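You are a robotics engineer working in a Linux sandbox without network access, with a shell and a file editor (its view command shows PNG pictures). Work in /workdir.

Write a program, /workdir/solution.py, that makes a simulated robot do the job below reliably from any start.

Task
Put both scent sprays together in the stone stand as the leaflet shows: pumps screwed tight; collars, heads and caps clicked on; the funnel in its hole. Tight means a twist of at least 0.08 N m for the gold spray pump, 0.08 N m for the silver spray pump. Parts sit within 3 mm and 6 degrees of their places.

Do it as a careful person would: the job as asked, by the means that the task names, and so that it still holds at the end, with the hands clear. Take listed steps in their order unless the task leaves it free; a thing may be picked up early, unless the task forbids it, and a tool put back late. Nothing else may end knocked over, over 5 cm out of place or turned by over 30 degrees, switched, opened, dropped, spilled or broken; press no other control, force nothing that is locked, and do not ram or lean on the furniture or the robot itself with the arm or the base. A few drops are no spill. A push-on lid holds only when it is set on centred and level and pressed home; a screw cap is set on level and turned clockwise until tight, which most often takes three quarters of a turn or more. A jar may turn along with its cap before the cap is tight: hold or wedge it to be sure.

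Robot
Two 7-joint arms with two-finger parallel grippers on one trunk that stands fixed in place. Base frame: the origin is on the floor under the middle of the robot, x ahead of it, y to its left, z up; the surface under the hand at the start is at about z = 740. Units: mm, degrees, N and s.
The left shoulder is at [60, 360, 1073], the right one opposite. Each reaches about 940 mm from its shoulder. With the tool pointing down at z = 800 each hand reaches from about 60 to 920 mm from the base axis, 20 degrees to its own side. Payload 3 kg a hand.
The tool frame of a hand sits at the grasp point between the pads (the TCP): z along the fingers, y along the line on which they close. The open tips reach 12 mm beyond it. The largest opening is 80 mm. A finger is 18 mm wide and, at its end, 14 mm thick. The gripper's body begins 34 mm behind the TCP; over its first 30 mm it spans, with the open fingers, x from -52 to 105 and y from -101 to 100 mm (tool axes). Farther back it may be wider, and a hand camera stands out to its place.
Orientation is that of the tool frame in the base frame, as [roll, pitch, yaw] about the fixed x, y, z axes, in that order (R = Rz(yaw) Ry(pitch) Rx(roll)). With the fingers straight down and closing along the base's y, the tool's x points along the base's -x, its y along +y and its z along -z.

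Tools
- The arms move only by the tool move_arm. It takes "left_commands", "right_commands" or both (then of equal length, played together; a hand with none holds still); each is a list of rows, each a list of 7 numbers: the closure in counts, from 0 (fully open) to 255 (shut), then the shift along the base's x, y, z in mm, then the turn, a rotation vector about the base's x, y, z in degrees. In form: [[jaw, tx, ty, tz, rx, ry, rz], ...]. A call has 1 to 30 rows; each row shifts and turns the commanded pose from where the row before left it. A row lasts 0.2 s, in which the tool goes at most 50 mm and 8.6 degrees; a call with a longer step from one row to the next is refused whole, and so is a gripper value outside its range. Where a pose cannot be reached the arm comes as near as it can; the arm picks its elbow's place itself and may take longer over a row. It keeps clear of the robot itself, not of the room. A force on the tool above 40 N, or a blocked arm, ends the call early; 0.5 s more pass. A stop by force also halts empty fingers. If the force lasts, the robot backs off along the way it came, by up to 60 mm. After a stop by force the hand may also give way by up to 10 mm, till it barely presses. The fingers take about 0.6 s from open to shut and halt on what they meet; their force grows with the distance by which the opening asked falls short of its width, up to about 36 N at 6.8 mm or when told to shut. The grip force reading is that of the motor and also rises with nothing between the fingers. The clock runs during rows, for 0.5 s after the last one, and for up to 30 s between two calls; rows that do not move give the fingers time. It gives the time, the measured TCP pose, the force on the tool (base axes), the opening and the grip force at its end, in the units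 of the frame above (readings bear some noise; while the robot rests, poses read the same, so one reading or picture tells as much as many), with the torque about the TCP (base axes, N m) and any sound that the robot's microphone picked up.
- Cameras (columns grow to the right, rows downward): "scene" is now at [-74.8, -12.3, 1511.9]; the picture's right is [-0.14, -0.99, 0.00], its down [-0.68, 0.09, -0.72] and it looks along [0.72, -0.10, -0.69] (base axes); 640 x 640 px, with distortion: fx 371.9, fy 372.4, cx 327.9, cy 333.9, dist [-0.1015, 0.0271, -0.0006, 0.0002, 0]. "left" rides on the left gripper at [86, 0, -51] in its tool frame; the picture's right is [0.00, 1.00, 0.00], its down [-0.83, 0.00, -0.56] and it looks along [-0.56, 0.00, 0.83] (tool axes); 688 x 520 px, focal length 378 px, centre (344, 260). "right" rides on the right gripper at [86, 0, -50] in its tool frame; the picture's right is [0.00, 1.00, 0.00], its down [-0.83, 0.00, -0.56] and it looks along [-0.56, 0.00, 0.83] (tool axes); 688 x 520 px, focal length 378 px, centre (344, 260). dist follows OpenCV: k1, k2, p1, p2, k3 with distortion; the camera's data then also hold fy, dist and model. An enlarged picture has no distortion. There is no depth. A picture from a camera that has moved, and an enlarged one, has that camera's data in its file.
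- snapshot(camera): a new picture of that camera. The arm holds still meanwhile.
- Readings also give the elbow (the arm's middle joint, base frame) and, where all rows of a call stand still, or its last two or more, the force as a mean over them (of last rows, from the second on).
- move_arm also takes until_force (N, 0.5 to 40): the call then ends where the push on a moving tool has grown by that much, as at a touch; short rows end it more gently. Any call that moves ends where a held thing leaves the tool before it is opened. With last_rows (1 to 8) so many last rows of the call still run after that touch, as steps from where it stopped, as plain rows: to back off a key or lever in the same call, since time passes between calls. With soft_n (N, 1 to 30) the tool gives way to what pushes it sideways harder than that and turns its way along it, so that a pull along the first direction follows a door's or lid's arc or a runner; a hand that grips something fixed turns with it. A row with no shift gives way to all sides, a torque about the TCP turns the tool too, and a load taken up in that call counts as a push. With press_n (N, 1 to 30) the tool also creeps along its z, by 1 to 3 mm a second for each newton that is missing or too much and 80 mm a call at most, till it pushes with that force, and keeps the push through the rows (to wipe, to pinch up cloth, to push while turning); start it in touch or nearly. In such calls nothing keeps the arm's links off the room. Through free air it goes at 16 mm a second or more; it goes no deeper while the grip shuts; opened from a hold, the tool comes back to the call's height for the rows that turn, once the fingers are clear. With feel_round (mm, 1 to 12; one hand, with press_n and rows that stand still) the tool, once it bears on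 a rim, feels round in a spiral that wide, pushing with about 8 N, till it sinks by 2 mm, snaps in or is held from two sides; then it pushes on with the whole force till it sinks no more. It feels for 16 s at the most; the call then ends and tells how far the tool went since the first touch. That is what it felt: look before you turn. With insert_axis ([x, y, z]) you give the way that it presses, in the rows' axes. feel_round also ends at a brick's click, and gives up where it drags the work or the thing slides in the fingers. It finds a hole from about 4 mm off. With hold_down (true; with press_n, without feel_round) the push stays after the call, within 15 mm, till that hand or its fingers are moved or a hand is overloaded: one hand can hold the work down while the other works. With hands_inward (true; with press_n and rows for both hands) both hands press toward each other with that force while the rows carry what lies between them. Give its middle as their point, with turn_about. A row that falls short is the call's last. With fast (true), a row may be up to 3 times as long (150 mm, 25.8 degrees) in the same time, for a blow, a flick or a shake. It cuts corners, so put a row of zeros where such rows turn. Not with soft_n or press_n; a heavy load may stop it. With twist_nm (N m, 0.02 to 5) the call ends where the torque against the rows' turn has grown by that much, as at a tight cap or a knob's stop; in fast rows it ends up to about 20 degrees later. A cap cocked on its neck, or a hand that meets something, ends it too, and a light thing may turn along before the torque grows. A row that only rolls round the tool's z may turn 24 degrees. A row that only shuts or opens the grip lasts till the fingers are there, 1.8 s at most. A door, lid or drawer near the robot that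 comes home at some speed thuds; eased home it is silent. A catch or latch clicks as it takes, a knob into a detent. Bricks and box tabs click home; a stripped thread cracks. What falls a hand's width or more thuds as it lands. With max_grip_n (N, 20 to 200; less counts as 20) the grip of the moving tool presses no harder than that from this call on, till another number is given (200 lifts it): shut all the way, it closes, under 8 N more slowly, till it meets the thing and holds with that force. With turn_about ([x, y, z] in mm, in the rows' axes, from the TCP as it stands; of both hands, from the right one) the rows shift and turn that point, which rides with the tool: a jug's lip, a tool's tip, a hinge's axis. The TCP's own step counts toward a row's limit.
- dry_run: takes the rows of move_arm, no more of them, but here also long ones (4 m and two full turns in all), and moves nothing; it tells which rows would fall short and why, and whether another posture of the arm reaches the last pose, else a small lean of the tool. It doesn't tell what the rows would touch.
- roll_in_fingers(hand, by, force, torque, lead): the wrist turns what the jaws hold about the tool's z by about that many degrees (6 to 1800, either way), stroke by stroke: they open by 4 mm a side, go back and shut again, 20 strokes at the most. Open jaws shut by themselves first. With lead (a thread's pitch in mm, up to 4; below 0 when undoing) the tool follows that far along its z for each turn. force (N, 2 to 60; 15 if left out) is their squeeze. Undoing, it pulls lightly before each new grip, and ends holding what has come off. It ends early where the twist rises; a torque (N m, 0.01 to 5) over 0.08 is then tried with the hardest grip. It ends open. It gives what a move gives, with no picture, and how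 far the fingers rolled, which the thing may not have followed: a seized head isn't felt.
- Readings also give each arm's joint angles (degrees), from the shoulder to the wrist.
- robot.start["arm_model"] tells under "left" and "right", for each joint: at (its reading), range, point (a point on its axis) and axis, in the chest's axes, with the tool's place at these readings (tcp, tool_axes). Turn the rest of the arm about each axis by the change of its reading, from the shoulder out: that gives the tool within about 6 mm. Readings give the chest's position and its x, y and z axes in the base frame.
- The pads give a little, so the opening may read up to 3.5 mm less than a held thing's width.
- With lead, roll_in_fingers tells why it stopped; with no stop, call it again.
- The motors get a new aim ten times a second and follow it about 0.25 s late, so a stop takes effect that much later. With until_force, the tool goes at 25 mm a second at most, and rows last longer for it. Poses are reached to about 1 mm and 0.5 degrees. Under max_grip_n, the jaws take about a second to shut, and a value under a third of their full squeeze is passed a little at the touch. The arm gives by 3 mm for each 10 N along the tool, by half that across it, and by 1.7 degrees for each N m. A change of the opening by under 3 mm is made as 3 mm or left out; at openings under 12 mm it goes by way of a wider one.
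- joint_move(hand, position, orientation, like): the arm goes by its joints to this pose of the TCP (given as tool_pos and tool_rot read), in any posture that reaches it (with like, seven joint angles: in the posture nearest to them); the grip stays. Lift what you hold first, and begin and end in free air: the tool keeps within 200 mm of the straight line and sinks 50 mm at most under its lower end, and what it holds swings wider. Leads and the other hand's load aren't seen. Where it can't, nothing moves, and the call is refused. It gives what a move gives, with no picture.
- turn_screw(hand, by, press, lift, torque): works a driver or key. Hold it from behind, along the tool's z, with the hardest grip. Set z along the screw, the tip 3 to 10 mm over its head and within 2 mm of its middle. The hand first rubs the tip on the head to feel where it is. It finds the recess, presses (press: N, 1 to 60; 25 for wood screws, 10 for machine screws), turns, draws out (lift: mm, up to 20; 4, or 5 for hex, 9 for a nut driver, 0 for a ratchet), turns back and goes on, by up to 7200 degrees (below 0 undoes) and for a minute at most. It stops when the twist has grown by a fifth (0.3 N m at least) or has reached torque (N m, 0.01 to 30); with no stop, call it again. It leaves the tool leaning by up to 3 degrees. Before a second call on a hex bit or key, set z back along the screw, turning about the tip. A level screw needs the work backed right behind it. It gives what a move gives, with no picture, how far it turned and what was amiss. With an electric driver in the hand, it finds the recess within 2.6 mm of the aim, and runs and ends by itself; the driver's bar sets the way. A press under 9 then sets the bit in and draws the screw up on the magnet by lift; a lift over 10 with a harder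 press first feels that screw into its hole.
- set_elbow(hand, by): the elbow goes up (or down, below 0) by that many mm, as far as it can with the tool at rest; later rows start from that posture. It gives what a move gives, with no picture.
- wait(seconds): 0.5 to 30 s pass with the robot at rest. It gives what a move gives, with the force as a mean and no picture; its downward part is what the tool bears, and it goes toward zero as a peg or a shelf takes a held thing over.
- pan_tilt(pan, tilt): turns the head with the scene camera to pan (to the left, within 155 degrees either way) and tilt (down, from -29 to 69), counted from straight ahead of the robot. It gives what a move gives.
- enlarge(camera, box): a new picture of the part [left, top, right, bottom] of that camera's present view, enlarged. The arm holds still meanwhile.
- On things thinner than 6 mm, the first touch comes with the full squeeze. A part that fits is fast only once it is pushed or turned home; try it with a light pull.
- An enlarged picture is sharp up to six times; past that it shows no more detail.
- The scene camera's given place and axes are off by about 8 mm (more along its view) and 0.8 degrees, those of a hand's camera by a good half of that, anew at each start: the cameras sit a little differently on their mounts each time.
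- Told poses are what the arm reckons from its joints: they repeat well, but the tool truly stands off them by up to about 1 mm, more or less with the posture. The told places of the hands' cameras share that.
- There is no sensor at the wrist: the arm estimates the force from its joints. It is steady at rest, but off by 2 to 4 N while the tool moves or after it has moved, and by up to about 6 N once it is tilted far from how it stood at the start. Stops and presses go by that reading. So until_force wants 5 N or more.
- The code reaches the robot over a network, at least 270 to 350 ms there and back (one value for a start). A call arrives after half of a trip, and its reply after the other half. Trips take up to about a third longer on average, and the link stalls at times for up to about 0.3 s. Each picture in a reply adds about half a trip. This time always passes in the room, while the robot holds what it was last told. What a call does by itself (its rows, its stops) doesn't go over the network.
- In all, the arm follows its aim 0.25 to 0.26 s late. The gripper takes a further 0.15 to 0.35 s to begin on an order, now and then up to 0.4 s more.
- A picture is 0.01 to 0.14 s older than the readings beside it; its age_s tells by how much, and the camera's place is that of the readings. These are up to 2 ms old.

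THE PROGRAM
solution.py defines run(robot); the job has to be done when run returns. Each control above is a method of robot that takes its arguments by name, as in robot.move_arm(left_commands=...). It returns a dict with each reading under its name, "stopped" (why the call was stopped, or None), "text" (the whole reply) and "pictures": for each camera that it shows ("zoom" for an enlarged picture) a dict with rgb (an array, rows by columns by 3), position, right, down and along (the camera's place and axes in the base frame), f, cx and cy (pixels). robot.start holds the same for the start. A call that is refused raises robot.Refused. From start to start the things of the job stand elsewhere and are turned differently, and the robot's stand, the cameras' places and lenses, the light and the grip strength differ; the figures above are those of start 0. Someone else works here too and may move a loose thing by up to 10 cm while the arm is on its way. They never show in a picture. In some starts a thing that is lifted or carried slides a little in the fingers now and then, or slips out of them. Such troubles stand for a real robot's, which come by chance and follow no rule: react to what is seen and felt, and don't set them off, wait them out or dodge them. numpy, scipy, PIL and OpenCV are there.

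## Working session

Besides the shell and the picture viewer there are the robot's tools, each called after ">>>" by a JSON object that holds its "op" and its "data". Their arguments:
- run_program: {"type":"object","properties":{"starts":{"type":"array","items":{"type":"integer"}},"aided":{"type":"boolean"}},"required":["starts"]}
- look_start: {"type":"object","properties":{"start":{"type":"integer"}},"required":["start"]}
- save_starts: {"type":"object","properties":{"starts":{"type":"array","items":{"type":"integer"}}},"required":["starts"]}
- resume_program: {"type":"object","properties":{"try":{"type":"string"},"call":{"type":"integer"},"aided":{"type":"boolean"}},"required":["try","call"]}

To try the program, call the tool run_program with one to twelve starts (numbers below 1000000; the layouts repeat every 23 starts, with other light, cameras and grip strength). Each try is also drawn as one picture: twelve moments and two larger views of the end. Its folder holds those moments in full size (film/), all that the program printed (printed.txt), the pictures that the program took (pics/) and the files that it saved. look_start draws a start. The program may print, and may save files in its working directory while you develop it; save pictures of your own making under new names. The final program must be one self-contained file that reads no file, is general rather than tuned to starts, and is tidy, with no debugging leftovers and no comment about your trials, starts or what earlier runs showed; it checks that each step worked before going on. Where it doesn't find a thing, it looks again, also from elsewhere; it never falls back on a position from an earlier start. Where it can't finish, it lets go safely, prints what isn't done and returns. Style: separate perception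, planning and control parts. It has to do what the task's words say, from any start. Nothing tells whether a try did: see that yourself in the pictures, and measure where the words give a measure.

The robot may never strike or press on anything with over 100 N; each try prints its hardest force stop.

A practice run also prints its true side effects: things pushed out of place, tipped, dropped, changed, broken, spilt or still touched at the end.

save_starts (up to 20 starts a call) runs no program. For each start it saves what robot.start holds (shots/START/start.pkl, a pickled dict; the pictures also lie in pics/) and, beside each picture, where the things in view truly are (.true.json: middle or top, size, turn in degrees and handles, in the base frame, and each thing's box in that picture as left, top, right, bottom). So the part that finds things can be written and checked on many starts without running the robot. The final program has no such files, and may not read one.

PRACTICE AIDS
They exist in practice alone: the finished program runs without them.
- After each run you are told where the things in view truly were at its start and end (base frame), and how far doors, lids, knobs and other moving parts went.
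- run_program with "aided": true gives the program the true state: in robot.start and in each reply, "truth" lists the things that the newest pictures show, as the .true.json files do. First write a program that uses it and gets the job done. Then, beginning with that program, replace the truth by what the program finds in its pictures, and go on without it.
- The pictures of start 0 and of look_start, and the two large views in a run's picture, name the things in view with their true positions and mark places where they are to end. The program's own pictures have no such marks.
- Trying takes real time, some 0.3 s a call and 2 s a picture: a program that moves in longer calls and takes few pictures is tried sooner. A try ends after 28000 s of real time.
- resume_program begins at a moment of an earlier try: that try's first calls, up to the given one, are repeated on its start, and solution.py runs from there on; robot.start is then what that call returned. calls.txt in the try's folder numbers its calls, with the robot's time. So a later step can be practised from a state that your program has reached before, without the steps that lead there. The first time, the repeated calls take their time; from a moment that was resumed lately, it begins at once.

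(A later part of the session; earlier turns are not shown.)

>>> {"op": "run_program", "data": {"starts": [112,113,114,115,116,117,118,119,120,121,122,123]}}

```text
start 112: the program ran to its end; ended at 903 s after 494 calls; force stops 0; side effects: none; picture: runs/051_start112/film.png
truly, at the start (base frame, mm): stone stand middle [611.0, -127.0, 753.0], turned 82.0 degrees; pink flacon middle [777.0, 183.0, 777.0], turned 147.0 degrees; blue flacon middle [866.0, 310.0, 777.0], turned -98.0 degrees; little funnel middle [735.0, -325.0, 800.0], turned -90.0 degrees; gold spray pump middle [783.0, 67.0, 751.0], turned 62.0 degrees; gold collar middle [685.0, 193.0, 747.0], turned -56.0 degrees; gold spray head middle [601.0, 193.0, 748.0], turned 137.0 degrees; red flacon cap middle [624.0, 32.0, 758.0], turned 4.0 degrees; silver spray pump middle [743.0, -3.0, 751.0], turned 5.0 degrees; silver collar middle [594.0, 333.0, 747.0], turned -157.0 degrees; silver spray head middle [720.0, -78.0, 748.0], turned -174.0 degrees; blue flacon cap middle [498.0, -110.0, 758.0], turned 171.0 degrees
truly, at the end (base frame, mm): stone stand middle [611.0, -127.0, 753.0], turned 82.0 degrees; pink flacon middle [605.0, -179.0, 785.0], turned 82.0 degrees; blue flacon middle [614.0, -109.0, 785.0], turned 172.0 degrees; little funnel middle [621.0, -58.0, 768.0], turned -135.0 degrees; gold spray pump middle [605.0, -179.0, 798.0], turned 119.0 degrees; gold collar middle [605.0, -179.0, 818.0], turned -58.0 degrees; gold spray head middle [605.0, -179.0, 835.0], turned 166.0 degrees; red flacon cap middle [605.0, -179.0, 833.0], turned -12.0 degrees; silver spray pump middle [614.0, -109.0, 798.0], turned -120.0 degrees; silver collar middle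 [614.0, -109.0, 818.0], turned -146.0 degrees; blue flacon cap middle [614.0, -109.0, 833.0], turned 111.0 degrees
silver head: it isn't between the fingers
Both sprays are put together.

start 113: the program ran to its end; ended at 1026 s after 528 calls; force stops 0; side effects: none; picture: runs/051_start113/film.png
truly, at the start (base frame, mm): stone stand middle [527.0, 35.0, 753.0], turned -76.0 degrees; pink flacon middle [772.0, 336.0, 777.0], turned 175.0 degrees; blue flacon middle [846.0, 418.0, 777.0], turned 166.0 degrees; little funnel middle [735.0, -175.0, 800.0], turned -90.0 degrees; gold spray pump middle [686.0, 45.0, 751.0], turned -164.0 degrees; gold collar middle [623.0, 380.0, 747.0], turned -24.0 degrees; gold spray head middle [806.0, 185.0, 748.0], turned -38.0 degrees; red flacon cap middle [613.0, -130.0, 758.0], turned -94.0 degrees; silver spray pump middle [683.0, -44.0, 750.0], turned -133.0 degrees; silver collar middle [658.0, 450.0, 747.0], turned -151.0 degrees; silver spray head middle [535.0, -89.0, 748.0], turned 6.0 degrees; blue flacon cap middle [690.0, -304.0, 758.0], turned -44.0 degrees
truly, at the end (base frame, mm): stone stand middle [527.0, 35.0, 753.0], turned -76.0 degrees; pink flacon middle [514.0, 86.0, 785.0], turned 104.0 degrees; blue flacon middle [531.0, 18.0, 785.0], turned -166.0 degrees; little funnel middle [544.0, -33.0, 768.0], turned -30.0 degrees; gold spray pump middle [514.0, 86.0, 798.0], turned 120.0 degrees; gold collar middle [514.0, 86.0, 818.0], turned -57.0 degrees; gold spray head middle [514.0, 86.0, 835.0], turned -128.0 degrees; red flacon cap middle [514.0, 86.0, 833.0], turned -62.0 degrees; silver spray pump middle [531.0, 18.0, 798.0], turned 134.0 degrees; silver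 collar middle [531.0, 18.0, 818.0], turned 163.0 degrees; blue flacon cap middle [531.0, 18.0, 833.0], turned 8.0 degrees
Both sprays are put together.

start 114: the program ran to its end; ended at 1031 s after 562 calls; force stops 0; side effects: none; picture: runs/051_start114/film.png
truly, at the start (base frame, mm): stone stand middle [640.0, 153.0, 753.0], turned -167.0 degrees; pink flacon middle [801.0, 420.0, 777.0], turned -75.0 degrees; blue flacon middle [566.0, 266.0, 777.0], turned -103.0 degrees; little funnel middle [735.0, -225.0, 800.0], turned -90.0 degrees; gold spray pump middle [495.0, -120.0, 751.0], turned -125.0 degrees; gold collar middle [753.0, 259.0, 747.0], turned -76.0 degrees; gold spray head middle [712.0, 68.0, 748.0], turned -160.0 degrees; red flacon cap middle [801.0, -62.0, 758.0], turned 48.0 degrees; silver spray pump middle [641.0, 16.0, 751.0], turned -60.0 degrees; silver collar middle [636.0, -65.0, 747.0], turned 100.0 degrees; silver spray head middle [450.0, -193.0, 748.0], turned 116.0 degrees; blue flacon cap middle [662.0, -198.0, 758.0], turned 45.0 degrees
truly, at the end (base frame, mm): stone stand middle [641.0, 153.0, 753.0], turned -167.0 degrees; pink flacon middle [692.0, 164.0, 785.0], turned -167.0 degrees; blue flacon middle [624.0, 148.0, 785.0], turned 13.0 degrees; little funnel middle [573.0, 137.0, 768.0], turned -60.0 degrees; gold spray pump middle [692.0, 164.0, 798.0], turned 59.0 degrees; gold collar middle [692.0, 164.0, 818.0], turned -75.0 degrees; gold spray head middle [692.0, 164.0, 835.0], turned -130.0 degrees; red flacon cap middle [692.0, 164.0, 833.0], turned 93.0 degrees; silver spray pump middle [624.0, 148.0, 798.0], turned -31.0 degrees; silver collar middle [624.0, 148.0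, 818.0], turned 113.0 degrees; silver spray head middle [624.0, 148.0, 835.0], turned 161.0 degrees; blue flacon cap middle [624.0, 148.0, 833.0], turned 75.0 degrees
blue flacon: it slipped out of the fingers
silver pump: it slipped out of the fingers
Both sprays are put together.

start 115: the program ran to its end; ended at 955 s after 497 calls; force stops 0; side effects: none; picture: runs/051_start115/film.png
truly, at the start (base frame, mm): stone stand middle [458.0, 128.0, 753.0], turned 124.0 degrees; pink flacon middle [565.0, -83.0, 777.0], turned -10.0 degrees; blue flacon middle [657.0, 56.0, 777.0], turned -151.0 degrees; little funnel middle [735.0, -325.0, 800.0], turned -90.0 degrees; gold spray pump middle [551.0, -291.0, 751.0], turned 81.0 degrees; gold collar middle [719.0, 211.0, 747.0], turned -94.0 degrees; gold spray head middle [766.0, -63.0, 748.0], turned -113.0 degrees; red flacon cap middle [667.0, -328.0, 758.0], turned 179.0 degrees; silver spray pump middle [474.0, -73.0, 751.0], turned 10.0 degrees; silver collar middle [804.0, 332.0, 747.0], turned -63.0 degrees; silver spray head middle [745.0, 101.0, 748.0], turned 163.0 degrees; blue flacon cap middle [707.0, -142.0, 758.0], turned 92.0 degrees; scent spray leaflet middle [918.0, -95.0, 873.0], turned -88.0 degrees
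truly, at the end (base frame, mm): stone stand middle [458.0, 128.0, 753.0], turned 124.0 degrees; pink flacon middle [487.0, 84.0, 785.0], turned 34.0 degrees; blue flacon middle [449.0, 142.0, 785.0], turned -146.0 degrees; little funnel middle [419.0, 186.0, 768.0], turned -89.0 degrees; gold collar middle [487.0, 84.0, 818.0], turned -110.0 degrees; gold spray head middle [487.0, 84.0, 835.0], turned -39.0 degrees; red flacon cap middle [487.0, 84.0, 833.0], turned -136.0 degrees; silver spray pump middle [449.0, 142.0, 798.0], turned -105.0 degrees; silver collar middle [449.0, 142.0, 818.0], turned -139.0 degrees; silver spray head middle [449.0, 142.0, 835.0], turned 148.0 degrees; blue flacon cap middle [449.0, 142.0, 833.0], turned 107.0 degrees
Both sprays are put together.

start 116: the program ran to its end; ended at 1026 s after 531 calls; force stops 0; side effects: none; picture: runs/051_start116/film.png
truly, at the start (base frame, mm): stone stand middle [650.0, 65.0, 753.0], turned -95.0 degrees; pink flacon middle [618.0, 256.0, 777.0], turned 23.0 degrees; blue flacon middle [730.0, 230.0, 777.0], turned -123.0 degrees; little funnel middle [735.0, -225.0, 800.0], turned -90.0 degrees; gold spray pump middle [574.0, -85.0, 751.0], turned -47.0 degrees; gold collar middle [737.0, 333.0, 747.0], turned -24.0 degrees; gold spray head middle [572.0, -191.0, 748.0], turned 161.0 degrees; red flacon cap middle [483.0, 71.0, 758.0], turned 81.0 degrees; silver spray pump middle [749.0, -30.0, 751.0], turned 34.0 degrees; silver collar middle [743.0, 130.0, 747.0], turned 63.0 degrees; silver spray head middle [639.0, -223.0, 748.0], turned 168.0 degrees; blue flacon cap middle [741.0, 70.0, 758.0], turned 80.0 degrees; scent spray leaflet middle [933.0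, 131.0, 873.0], turned -100.0 degrees
truly, at the end (base frame, mm): stone stand middle [651.0, 65.0, 753.0], turned -95.0 degrees; pink flacon middle [656.0, 117.0, 785.0], turned -5.0 degrees; blue flacon middle [650.0, 47.0, 785.0], turned 175.0 degrees; little funnel middle [645.0, -5.0, 768.0], turned -69.0 degrees; gold collar middle [656.0, 117.0, 818.0], turned -41.0 degrees; red flacon cap middle [656.0, 117.0, 833.0], turned 98.0 degrees; silver spray pump middle [650.0, 47.0, 798.0], turned 180.0 degrees; silver collar middle [650.0, 47.0, 818.0], turned 121.0 degrees; silver spray head middle [650.0, 47.0, 835.0], turned -146.0 degrees; blue flacon cap middle [650.0, 47.0, 833.0], turned 170.0 degrees
silver pump: it slipped out of the fingers
Both sprays are put together.

start 117: the program ran to its end; ended at 999 s after 522 calls; force stops 0; side effects: none; picture: runs/051_start117/film.png
truly, at the start (base frame, mm): stone stand middle [420.0, 17.0, 753.0], turned 5.0 degrees; pink flacon middle [717.0, 235.0, 777.0], turned -49.0 degrees; blue flacon middle [691.0, 48.0, 777.0], turned -72.0 degrees; little funnel middle [735.0, -225.0, 800.0], turned -90.0 degrees; gold spray pump middle [554.0, -172.0, 751.0], turned 125.0 degrees; gold collar middle [567.0, 408.0, 747.0], turned 81.0 degrees; gold spray head middle [699.0, 133.0, 748.0], turned 65.0 degrees; red flacon cap middle [801.0, -89.0, 758.0], turned 164.0 degrees; silver spray pump middle [775.0, 19.0, 751.0], turned 160.0 degrees; silver collar middle [636.0, 472.0, 747.0], turned -125.0 degrees; silver spray head middle [686.0, 386.0, 748.0], turned -169.0 degrees; blue flacon cap middle [649.0, -291.0, 758.0], turned -61.0 degrees
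truly, at the end (base frame, mm): stone stand middle [420.0, 17.0, 753.0], turned 5.0 degrees; pink flacon middle [369.0, 12.0, 785.0], turned -84.0 degrees; blue flacon middle [438.0, 18.0, 785.0], turned -175.0 degrees; little funnel middle [490.0, 23.0, 768.0], turned 167.0 degrees; gold spray pump middle [369.0, 12.0, 798.0], turned 135.0 degrees; gold collar middle [369.0, 12.0, 818.0], turned 36.0 degrees; gold spray head middle [369.0, 12.0, 835.0], turned 34.0 degrees; red flacon cap middle [369.0, 12.0, 833.0], turned -150.0 degrees; silver spray pump middle [438.0, 18.0, 798.0], turned -104.0 degrees; silver collar middle [438.0, 18.0, 818.0], turned 174.0 degrees; silver spray head middle [438.0, 18.0, 835.0], turned 147.0 degrees; blue flacon cap middle [438.0, 18.0, 833.0], turned -16.0 degrees
Both sprays are put together.

start 118: the program ran to its end; ended at 892 s after 508 calls; force stops 0; side effects: none; picture: runs/051_start118/film.png
truly, at the start (base frame, mm): stone stand middle [520.0, 100.0, 753.0], turned 32.0 degrees; pink flacon middle [591.0, 332.0, 777.0], turned 6.0 degrees; blue flacon middle [730.0, 351.0, 777.0], turned 168.0 degrees; little funnel middle [735.0, -225.0, 800.0], turned -90.0 degrees; gold spray pump middle [597.0, -111.0, 751.0], turned 27.0 degrees; gold collar middle [687.0, 69.0, 747.0], turned -34.0 degrees; gold spray head middle [758.0, 134.0, 748.0], turned -117.0 degrees; red flacon cap middle [666.0, -214.0, 758.0], turned 51.0 degrees; silver spray pump middle [456.0, -86.0, 751.0], turned 21.0 degrees; silver collar middle [494.0, 307.0, 747.0], turned -7.0 degrees; silver spray head middle [737.0, 8.0, 748.0], turned -38.0 degrees; blue flacon cap middle [671.0, -313.0, 758.0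], turned 61.0 degrees; scent spray leaflet middle [939.0, 58.0, 873.0], turned -91.0 degrees
truly, at the end (base frame, mm): stone stand middle [520.0, 100.0, 753.0], turned 31.0 degrees; pink flacon middle [476.0, 72.0, 785.0], turned 31.0 degrees; blue flacon middle [536.0, 110.0, 785.0], turned 33.0 degrees; little funnel middle [580.0, 137.0, 768.0], turned 150.0 degrees; gold spray pump middle [476.0, 72.0, 798.0], turned -121.0 degrees; gold collar middle [476.0, 72.0, 818.0], turned -64.0 degrees; gold spray head middle [476.0, 72.0, 835.0], turned -147.0 degrees; red flacon cap middle [476.0, 72.0, 833.0], turned -14.0 degrees; silver spray pump middle [536.0, 110.0, 798.0], turned -103.0 degrees; silver collar middle [536.0, 110.0, 818.0], turned -38.0 degrees; silver spray head middle [536.0, 110.0, 835.0], turned -83.0 degrees; blue flacon cap middle [536.0, 110.0, 833.0], turned 75.0 degrees
Both sprays are put together.

start 119: the program ran to its end; ended at 958 s after 540 calls; force stops 0; side effects: none; picture: runs/051_start119/film.png
truly, at the start (base frame, mm): stone stand middle [455.0, 39.0, 753.0], turned 89.0 degrees; pink flacon middle [540.0, 366.0, 777.0], turned -123.0 degrees; blue flacon middle [695.0, 389.0, 777.0], turned 143.0 degrees; little funnel middle [735.0, -275.0, 800.0], turned -90.0 degrees; gold spray pump middle [668.0, 109.0, 751.0], turned -17.0 degrees; gold collar middle [654.0, 255.0, 747.0], turned 70.0 degrees; gold spray head middle [574.0, 116.0, 748.0], turned 54.0 degrees; red flacon cap middle [644.0, -254.0, 758.0], turned 130.0 degrees; silver spray pump middle [712.0, 18.0, 751.0], turned 168.0 degrees; silver collar middle [786.0, 27.0, 747.0], turned 172.0 degrees; silver spray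 head middle [618.0, -58.0, 748.0], turned 97.0 degrees; blue flacon cap middle [816.0, -204.0, 758.0], turned -38.0 degrees; scent spray leaflet middle [958.0, 54.0, 873.0], turned -93.0 degrees
truly, at the end (base frame, mm): stone stand middle [455.0, 39.0, 753.0], turned 89.0 degrees; pink flacon middle [454.0, -13.0, 785.0], turned 179.0 degrees; blue flacon middle [456.0, 57.0, 785.0], turned 89.0 degrees; little funnel middle [457.0, 109.0, 768.0], turned -75.0 degrees; gold collar middle [454.0, -13.0, 818.0], turned 45.0 degrees; red flacon cap middle [454.0, -13.0, 833.0], turned 176.0 degrees; silver spray pump middle [456.0, 57.0, 798.0], turned -136.0 degrees; silver collar middle [456.0, 57.0, 818.0], turned 132.0 degrees; silver spray head middle [456.0, 56.0, 835.0], turned 95.0 degrees; blue flacon cap middle [456.0, 57.0, 833.0], turned 38.0 degrees
Both sprays are put together.

start 120: the program ran to its end; ended at 957 s after 523 calls; force stops 0; side effects: none; picture: runs/051_start120/film.png
truly, at the start (base frame, mm): stone stand middle [484.0, -87.0, 753.0], turned -90.0 degrees; pink flacon middle [618.0, 23.0, 777.0], turned -126.0 degrees; blue flacon middle [530.0, 248.0, 777.0], turned 102.0 degrees; little funnel middle [735.0, -325.0, 800.0], turned -90.0 degrees; gold spray pump middle [618.0, 172.0, 751.0], turned -151.0 degrees; gold collar middle [714.0, 406.0, 747.0], turned 67.0 degrees; gold spray head middle [673.0, 80.0, 748.0], turned -29.0 degrees; red flacon cap middle [598.0, -99.0, 758.0], turned -99.0 degrees; silver spray pump middle [664.0, -242.0, 751.0], turned 44.0 degrees; silver collar middle [659.0, 288.0, 747.0], turned -77.0 degrees; silver spray head middle [581.0, 103.0, 748.0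], turned -49.0 degrees; blue flacon cap middle [530.0, -331.0, 758.0], turned 149.0 degrees; scent spray leaflet middle [950.0, 5.0, 873.0], turned -88.0 degrees
truly, at the end (base frame, mm): stone stand middle [485.0, -87.0, 753.0], turned -90.0 degrees; pink flacon middle [485.0, -35.0, 785.0], turned -90.0 degrees; blue flacon middle [485.0, -106.0, 785.0], turned 90.0 degrees; little funnel middle [484.0, -157.0, 768.0], turned 120.0 degrees; gold spray pump middle [485.0, -35.0, 798.0], turned -119.0 degrees; gold collar middle [485.0, -35.0, 818.0], turned 17.0 degrees; gold spray head middle [485.0, -35.0, 835.0], turned -44.0 degrees; red flacon cap middle [485.0, -35.0, 833.0], turned -144.0 degrees; silver collar middle [485.0, -106.0, 818.0], turned -122.0 degrees; blue flacon cap middle [485.0, -106.0, 833.0], turned 164.0 degrees
Both sprays are put together.

start 121: the program ran to its end; ended at 898 s after 522 calls; force stops 0; side effects: none; picture: runs/051_start121/film.png
truly, at the start (base frame, mm): stone stand middle [658.0, 243.0, 753.0], turned 175.0 degrees; pink flacon middle [803.0, 213.0, 777.0], turned -113.0 degrees; blue flacon middle [856.0, 346.0, 777.0], turned -78.0 degrees; little funnel middle [785.0, -275.0, 800.0], turned -90.0 degrees; gold spray pump middle [732.0, 149.0, 751.0], turned -28.0 degrees; gold collar middle [641.0, 111.0, 747.0], turned -6.0 degrees; gold spray head middle [561.0, 108.0, 748.0], turned 109.0 degrees; red flacon cap middle [654.0, 1.0, 758.0], turned 34.0 degrees; silver spray pump middle [577.0, -213.0, 751.0], turned -118.0 degrees; silver collar middle [750.0, 62.0, 747.0], turned 129.0 degrees; silver spray head middle [650.0, -50.0, 748.0], turned -177.0 degrees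; blue flacon cap middle [605.0, -124.0, 758.0], turned 122.0 degrees
truly, at the end (base frame, mm): stone stand middle [658.0, 242.0, 753.0], turned 175.0 degrees; pink flacon middle [711.0, 238.0, 785.0], turned 175.0 degrees; blue flacon middle [641.0, 244.0, 785.0], turned -94.0 degrees; little funnel middle [588.0, 248.0, 768.0], turned -90.0 degrees; gold collar middle [711.0, 238.0, 818.0], turned -8.0 degrees; red flacon cap middle [711.0, 238.0, 833.0], turned 49.0 degrees; silver spray pump middle [641.0, 244.0, 798.0], turned 75.0 degrees; silver collar middle [641.0, 244.0, 818.0], turned 105.0 degrees; silver spray head middle [641.0, 244.0, 836.0], turned -117.0 degrees; blue flacon cap middle [641.0, 244.0, 833.0], turned 122.0 degrees
Both sprays are put together.

start 122: the program ran to its end; ended at 1311 s after 672 calls; force stops 0; side effects: none; picture: runs/051_start122/film.png
truly, at the start (base frame, mm): stone stand middle [508.0, 64.0, 753.0], turned 171.0 degrees; pink flacon middle [627.0, 188.0, 777.0], turned -7.0 degrees; blue flacon middle [769.0, 370.0, 777.0], turned 16.0 degrees; little funnel middle [785.0, -275.0, 800.0], turned -90.0 degrees; gold spray pump middle [673.0, 44.0, 751.0], turned 113.0 degrees; gold collar middle [711.0, 134.0, 747.0], turned 90.0 degrees; gold spray head middle [733.0, -21.0, 748.0], turned 132.0 degrees; red flacon cap middle [686.0, -157.0, 758.0], turned 78.0 degrees; silver spray pump middle [767.0, 53.0, 751.0], turned 62.0 degrees; silver collar middle [706.0, 340.0, 747.0], turned 144.0 degrees; silver spray head middle [590.0, -19.0, 748.0], turned -173.0 degrees; blue flacon cap middle [712.0, -71.0, 758.0], turned -123.0 degrees
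truly, at the end (base frame, mm): stone stand middle [509.0, 64.0, 753.0], turned 171.0 degrees; pink flacon middle [560.0, 56.0, 785.0], turned -9.0 degrees; blue flacon middle [490.0, 67.0, 785.0], turned 81.0 degrees; little funnel middle [439.0, 75.0, 768.0], turned -75.0 degrees; red flacon cap middle [560.0, 56.0, 833.0], turned 160.0 degrees; silver collar middle [490.0, 67.0, 818.0], turned 116.0 degrees; blue flacon cap middle [490.0, 67.0, 833.0], turned -79.0 degrees
funnel: it slipped out of the fingers
funnel: it isn't on its seat
funnel: it isn't on its seat
Both sprays are put together.

start 123: the program ran to its end; ended at 896 s after 498 calls; force stops 0; side effects: none; picture: runs/051_start123/film.png
truly, at the start (base frame, mm): stone stand middle [711.0, 71.0, 753.0], turned 171.0 degrees; pink flacon middle [596.0, 232.0, 777.0], turned 72.0 degrees; blue flacon middle [733.0, 297.0, 777.0], turned 102.0 degrees; little funnel middle [735.0, -225.0, 800.0], turned -90.0 degrees; gold spray pump middle [518.0, 72.0, 751.0], turned -146.0 degrees; gold collar middle [438.0, 232.0, 747.0], turned 109.0 degrees; gold spray head middle [518.0, 284.0, 748.0], turned 38.0 degrees; red flacon cap middle [626.0, -237.0, 758.0], turned 92.0 degrees; silver spray pump middle [568.0, -45.0, 751.0], turned -103.0 degrees; silver collar middle [790.0, 234.0, 747.0], turned -36.0 degrees; silver spray head middle [737.0, 164.0, 748.0], turned -110.0 degrees; blue flacon cap middle [780.0, -70.0, 758.0], turned -5.0 degrees
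truly, at the end (base frame, mm): stone stand middle [711.0, 71.0, 753.0], turned 171.0 degrees; pink flacon middle [763.0, 62.0, 785.0], turned 171.0 degrees; blue flacon middle [694.0, 73.0, 785.0], turned 171.0 degrees; little funnel middle [642.0, 82.0, 768.0], turned -29.0 degrees; gold spray pump middle [763.0, 62.0, 798.0], turned -90.0 degrees; gold collar middle [763.0, 62.0, 818.0], turned -10.0 degrees; gold spray head middle [763.0, 62.0, 835.0], turned 129.0 degrees; red flacon cap middle [763.0, 62.0, 833.0], turned 107.0 degrees; silver spray pump middle [694.0, 73.0, 798.0], turned -29.0 degrees; silver collar middle [694.0, 73.0, 818.0], turned -65.0 degrees; silver spray head middle [694.0, 73.0, 835.0], turned -123.0 degrees; blue flacon cap middle [694.0, 73.0, 833.0], turned 28.0 degrees
Both sprays are put together.
```

```bash
cd /workdir && cp solution.py tmp/final_candidate_4.py && cp -r src tmp/src_051 && ls runs/051_start122 && cat runs/051_start122/printed.txt && wc -l runs/051_start122/calls.txt && tail -5 runs/051_start122/calls.txt && cat tmp/verify.py
```

```text
calls.txt
film
film.png
pics
printed.txt
solution.py
funnel: it slipped out of the fingers
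funnel: it isn't on its seat
funnel: it isn't on its seat
Both sprays are put together.
672 runs/051_start122/calls.txt
668 1296.8 s enlarge
669 1298.4 s dry_run
670 1300.3 s move_arm
671 1304.6 s move_arm
672 1310.7 s joint_move
import glob,re,sys
for d in sorted(glob.glob(f'/workdir/runs/{int(sys.argv[1]):03d}_*')):
    L=open(d+'/log.txt').read().split('\n'); out=[]; cur=None; snap=''; rolls=[]
    for l in L:
        m=re.match(r'== approach (.*\w)',l)
        if m and m.group(1)!=cur: cur=m.group(1)
        if l.startswith(' taken'): snap=''; rolls=[]
        if "'heard'" in l:
            h=re.search(r"'heard': ([^}]*)",l).group(1); f=re.search(r"press_n': (\d+)",l)
            snap+=('S' if 'snap' in h else '?'+h[:14])+(f.group(1) if f else '')
        if 'roll ' in l and 'fingers rolled' in l:
            rolls.append(re.search(r"fingers rolled': (-?\d+)",l).group(1)+('T' if 'torque asked' in l else 't' if 'STOP' in l else ''))
        m=re.match(r' seated (\w+ ?\w*) v\d+ s([\d.]+) (\w+) \[ *([-\d.]+) +([-\d.]+) +([-\d.]+)',l)
        if m and (snap or rolls or 'pump' not in m.group(1)):
            n=m.group(1).split(); out.append(f"{n[0][0]}{n[-1][:3]} {snap}{'/'.join(rolls)} {float(m.group(5)):.1f}"); snap=''; rolls=[]
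    print(d[-7:],' | '.join(out))
```

View /workdir/runs/051_start122/film.png

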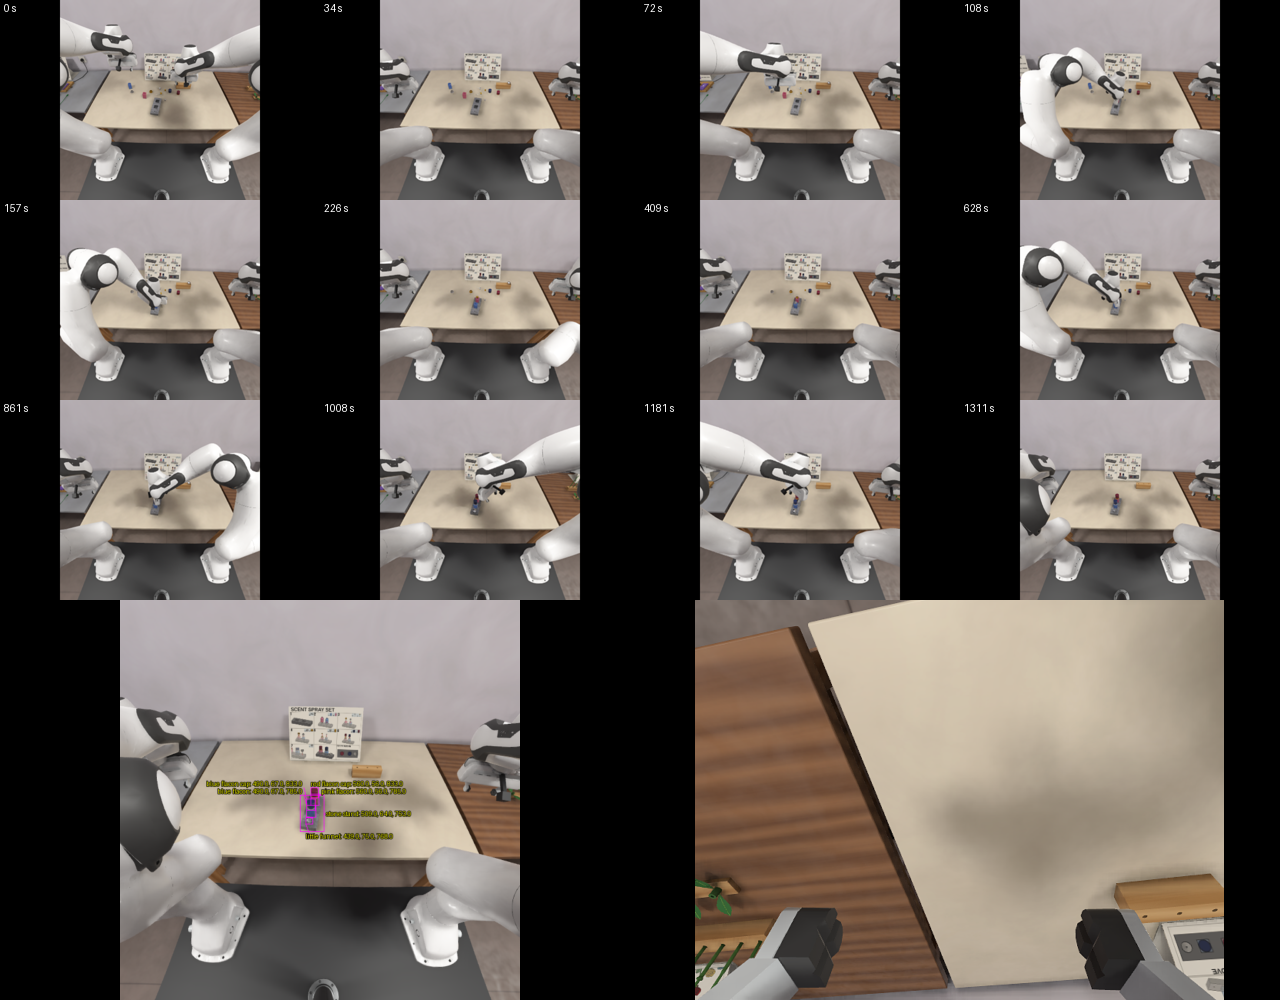

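```bash
cd /workdir && ls runs/051_start122/pics | wc -l && ls runs/051_start122/pics | tail -120 | tr '\n' ' ' && cat tmp/sh.py && cat dev/trace.py
```

```text
414
524_zoom.json 524_zoom.png 531_right.json 531_right.png 532_zoom.json 532_zoom.png 534_zoom.json 534_zoom.png 536_zoom.json 536_zoom.png 538_zoom.json 538_zoom.png 540_zoom.json 540_zoom.png 542_zoom.json 542_zoom.png 552_zoom.json 552_zoom.png 558_left.json 558_left.png 559_zoom.json 559_zoom.png 560_zoom.json 560_zoom.png 561_zoom.json 561_zoom.png 564_left.json 564_left.png 570_right.json 570_right.png 571_zoom.json 571_zoom.png 576_left.json 576_left.png 579_left.json 579_left.png 584_right.json 584_right.png 587_right.json 587_right.png 590_right.json 590_right.png 595_left.json 595_left.png 598_left.json 598_left.png 601_left.json 601_left.png 602_zoom.json 602_zoom.png 608_zoom.json 608_zoom.png 611_zoom.json 611_zoom.png 614_zoom.json 614_zoom.png 617_zoom.json 617_zoom.png 622_zoom.json 622_zoom.png 625_zoom.json 625_zoom.png 628_zoom.json 628_zoom.png 632_zoom.json 632_zoom.png 638_zoom.json 638_zoom.png 641_zoom.json 641_zoom.png 644_zoom.json 644_zoom.png 649_left.json 649_left.png 650_zoom.json 650_zoom.png 651_zoom.json 651_zoom.png 653_zoom.json 653_zoom.png 656_left.json 656_left.png 661_right.json 661_right.png 666_left.json 666_left.png 669_left.json 669_left.png 674_right.json 674_right.png 677_right.json 677_right.png 680_right.json 680_right.png 685_left.json 685_left.png 688_left.json 688_left.png 691_left.json 691_left.png 692_zoom.json 692_zoom.png 700_right.json 700_right.png 701_zoom.json 701_zoom.png 702_zoom.json 702_zoom.png 706_zoom.json 706_zoom.png 712_right.json 712_right.png 713_zoom.json 713_zoom.png 715_zoom.json 715_zoom.png 717_zoom.json 717_zoom.png 723_zoom.json 723_zoom.png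 import sys; sys.path.insert(0,'/workdir')
from rv import *
def one(V,k,tag=''):
    r=V[k]; W,by,arm,v=rebuild(r); fits=dict(r['fits']); im=None
    for n,P in fits.items():
        vv=v.without(by[n])
        if im is not None: vv.rgb=np.array(im)
        im=overlay(vv,[(by[n].shape,P)],f"{tag} {k} "+list(fits)[0])
    return im if im is not None else overlay(v,[],f'{tag} {k}')
if __name__=='__main__':
    ims=[]
    for a in sys.argv[3:]:
        run,idx=a.split('='); V=load(run)
        for k in idx.split(','): ims.append(one(V,int(k),run))
    mont(ims,'/workdir/tmp/m.png',int(sys.argv[1]),int(sys.argv[2]))


# ---- dev tracing
import pickle, time, traceback, builtins, sys
_log=open('log.txt','w'); np.set_printoptions(precision=2,suppress=True,linewidth=200)
def log(*a): builtins.print(*a,file=_log,flush=True)
def print(*a):
    builtins.print(*a); log('PRINT',*a); e=sys.exc_info()[1]
    if e is not None and not isinstance(e,Setback): log(traceback.format_exc()); builtins.print('UNEXPECTED',type(e))
_NM={'gold spray pump':'gold pump','silver spray pump':'silver pump','gold spray head':'gold head','silver spray head':'silver head','red flacon cap':'red cap','blue flacon cap':'blue cap','little funnel':'funnel','scent spray leaflet':'leaflet'}
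class Proxy:
    def __init__(s,r): s.r=r; s.start=r.start; s.Refused=r.Refused; s.n=0; s.truth={}; s.t=0
    def __getattr__(s,name):
        def f(**k):
            r=getattr(s.r,name)(**k); s.n+=1
            for t in r.get('truth') or []: s.truth[_NM.get(t['name'],t['name'])]=t
            if name=='dry_run':
                if 'every row is in reach' not in r: log('  dry_run FAIL',r['text'][:110].replace('\n',' '))
            elif 'time' in r and name not in('snapshot','enlarge'):
                s.t=r['time']; h=[h for h in('left','right') if h+'_commands' in k or k.get('hand')==h][0]; rows=k.get(h+'_commands'); 
                std=('tool_pos','tool_rot','contact_force','moment','gripper_width','grip_force','joint angles','elbow','mean force','chest position','chest axes','pan, tilt','time','text','pictures','truth','stopped',' hand)','stops so far',"tool's z of")
                log(f"  [{r['time']:.0f}] {name[:4]} {h[0]}",f"{len(rows)}x j{rows[-1][0]} {np.sum(rows,0)[1:].round(1).tolist()}" if rows else '',{a:b for a,b in k.items() if 'commands' not in a and a not in('insert_axis','hand')} or '',f"-> {r[h+'_tool_pos']} F{r[h+'_contact_force']} w{r[h+'_gripper_width']} q{[round(q) for q in r[h+'_joint angles']]}",'STOP '+str(r['stopped']).replace('the force on the tool changed by as much as was asked','UF').split('hand):')[-1].split('; the commanded')[0] if r['stopped'] else '',{a:b for a,b in r.items() if not a.endswith(std)} or '')
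            return r
        return f
_views=[]; _job=None
def _pp(P): return f"{P[:3,3].round(1).tolist()} lean {lean_of(P):.1f} hd {heading(P[:3,2]) if 20<lean_of(P)<160 else heading(P[:3,0]):.1f}"
def _tr(n):
    t=_job.arms[0].robot.truth.get(n); return f"T{t['centre'][:2]} {t['foot_top_z']} tilt{t['tilt']}" if t else ''
def _wrap(cls,name,show):
    old=getattr(cls,name) if cls else globals()[name]
    def f(*a,**k):
        t=time.process_time(); r=old(*a,**k); dt=time.process_time()-t
        try: m=show(r,*a,**k)
        except Exception as e: m=f'{name} showerr {e!r}'
        if m: log(m,f'({dt:.1f}s)' if dt>1 else '')
        return r
    if cls: setattr(cls,name,f)
    else: globals()[name]=f
def _announce(name):
    old=getattr(Job,name)
    def f(s,*a,**k):
        log('==',name,*[x.name if isinstance(x,Item) else x.side if isinstance(x,Arm) else round(x,1) if isinstance(x,(int,float)) else '' for x in a]); return old(s,*a,**k)
    setattr(Job,name,f)
for _n in('approach','deliver','line_up','tighten','set_down','inspect','look_from_above','search_for','make_room'): _announce(_n)
def _keep(v,c,*a,**k):
    v.n=len(_views); W=c.world
    _views.append(dict(jpg=cv2.imencode('.jpg',v.rgb,[1,95])[1],f=v.focal,c=v.centre+.5,cam=v.camera,tint=v.table_tint,tool=c.arm.pose,opening=c.arm.opening,side=c.arm.side,t=c.arm.robot.t,
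        world={i.name:(i.pose,getattr(i.carrier,'name',None) or getattr(i.carrier,'side',None)) for i in W.known()},truth=dict(c.arm.robot.truth),fits=[]))
_wrap(Camera,'view',_keep)
_last=[0]
_es=edge_score
def edge_score(view,shape,place,tolerance=.3):
    s=_es(view,shape,place,tolerance); _last.append(s); return s
def _best(): m=max(_last[-2:]); return f'v{len(_views)-1} s{m:.2f}'
def _fit(n,P): _views[-1]['fits'].append((n,P))
def _rec(r,world,view,items,spot):
    if r[1]: _fit(r[1].name,r[2])
    return f" recog v{len(_views)-1} {[i.name for i in items]} a{spot.area:.0f} -> {r[0]:.2f} "+(f"{r[1].name} {_pp(r[2])} {_tr(r[1].name)}" if r[1] else '')
_wrap(None,'recognise',_rec)
def _any(r,world,views,item,point):
    _fit(item.name,r[1]); _views[-2]['fits'].append((item.name,r[1]))
    return f" any v{len(_views)-1} {item.name} at {point.round(0)} -> {r[0]:.2f} {_pp(r[1])} hub {apply(r[1],item.kind.hub*UP).round(0)} {_tr(item.name)}"
_wrap(None,'any_stance',_any)
_wrap(None,'camera_mount',lambda r,w,*a:f"calib {r[1]:.2f} {r[0][:3,3]-w.camera[:3,3]} {turn_between(w.camera,r[0])}")
_wrap(None,'find_leaflet',lambda r,*a:f"leaflet {r[0]:.2f} {_pp(r[1])} {_tr('leaflet')}")
_wrap(Camera,'is_gone',lambda r,c,v,i:f" GONE {i.name} v{v.n}" if r else None)
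def _trk(r,c,i,*a):
    _fit(i.name,i.pose); return f" track {i.name} {_best()} moved {r if r is None else round(r,2)} {_pp(i.pose)} {_tr(i.name)}"
_wrap(Camera,'track',_trk)
def _sea(r,c,i,*a):
    for o in c.world.with_riders(c.world.stand):
        if o is not i: _fit(o.name,o.pose)
    return f" seat {_best()} {np.round(_last[-4:],2)} {r} goal {i.goal[:3,3]} miss {(i.pose-i.goal)[:3,3]} lean {lean_of(i.pose):.1f}"
_wrap(Camera,'track_seat',_sea)
def _hld(r,c,i,*a):
    _fit(i.name,i.pose); g=Grip.of_held(i,0); return f" held {i.name} {_best()} {r} o{g.origin} slant {g.slant:.1f} spin {g.spin:.1f} {_tr(i.name)}"
_wrap(Camera,'measure_held',_hld)
def _std(r,c,i,*a):
    if r: _fit(i.name,i.pose)
    return f" seated {i.name} {_best()} {r} {np.round(i.off_seat(),2) if r else ''} {_tr(i.name)}"
_wrap(Camera,'measure_seated',_std)
_wrap(Job,'take',lambda r,j,p,m:f" taken o{p.offset[:3,3]}")
_wrap(Planner,'plan',lambda m,pl,p,*a,**k:f"plan {p.name}: "+(f"{m.arm.side} {m.aim} slant {m.grip.slant:.1f} o{m.grip.origin} c{m.grip.cost:.1f} start {None if m.start is None else m.start.round(1)} end {None if m.end is None else m.end.round(1)}" if m else 'NONE'))
_wrap(Planner,'boxed_in',lambda r,*a:'== boxed_in '+str([p.name for p in r]))
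_wrap(Arm,'screw',lambda r,a,*k:"   roll yaws "+str([(t['yaw'],t['foot_top_z']) for n,t in a.robot.truth.items() if 'pump' in n]))
def main(job): job.run()
def run(robot):
    global _job
    t=time.time()
    try: _job=Job(Proxy(robot)); main(_job)
    except BaseException: log(traceback.format_exc()); builtins.print(traceback.format_exc()[-300:])
    finally:
        log('END real',round(time.time()-t),'cpu',round(time.process_time()),'calls',_job.arms[0].robot.n,'views',len(_views)); pickle.dump(_views,open('views.pkl','wb'))
```

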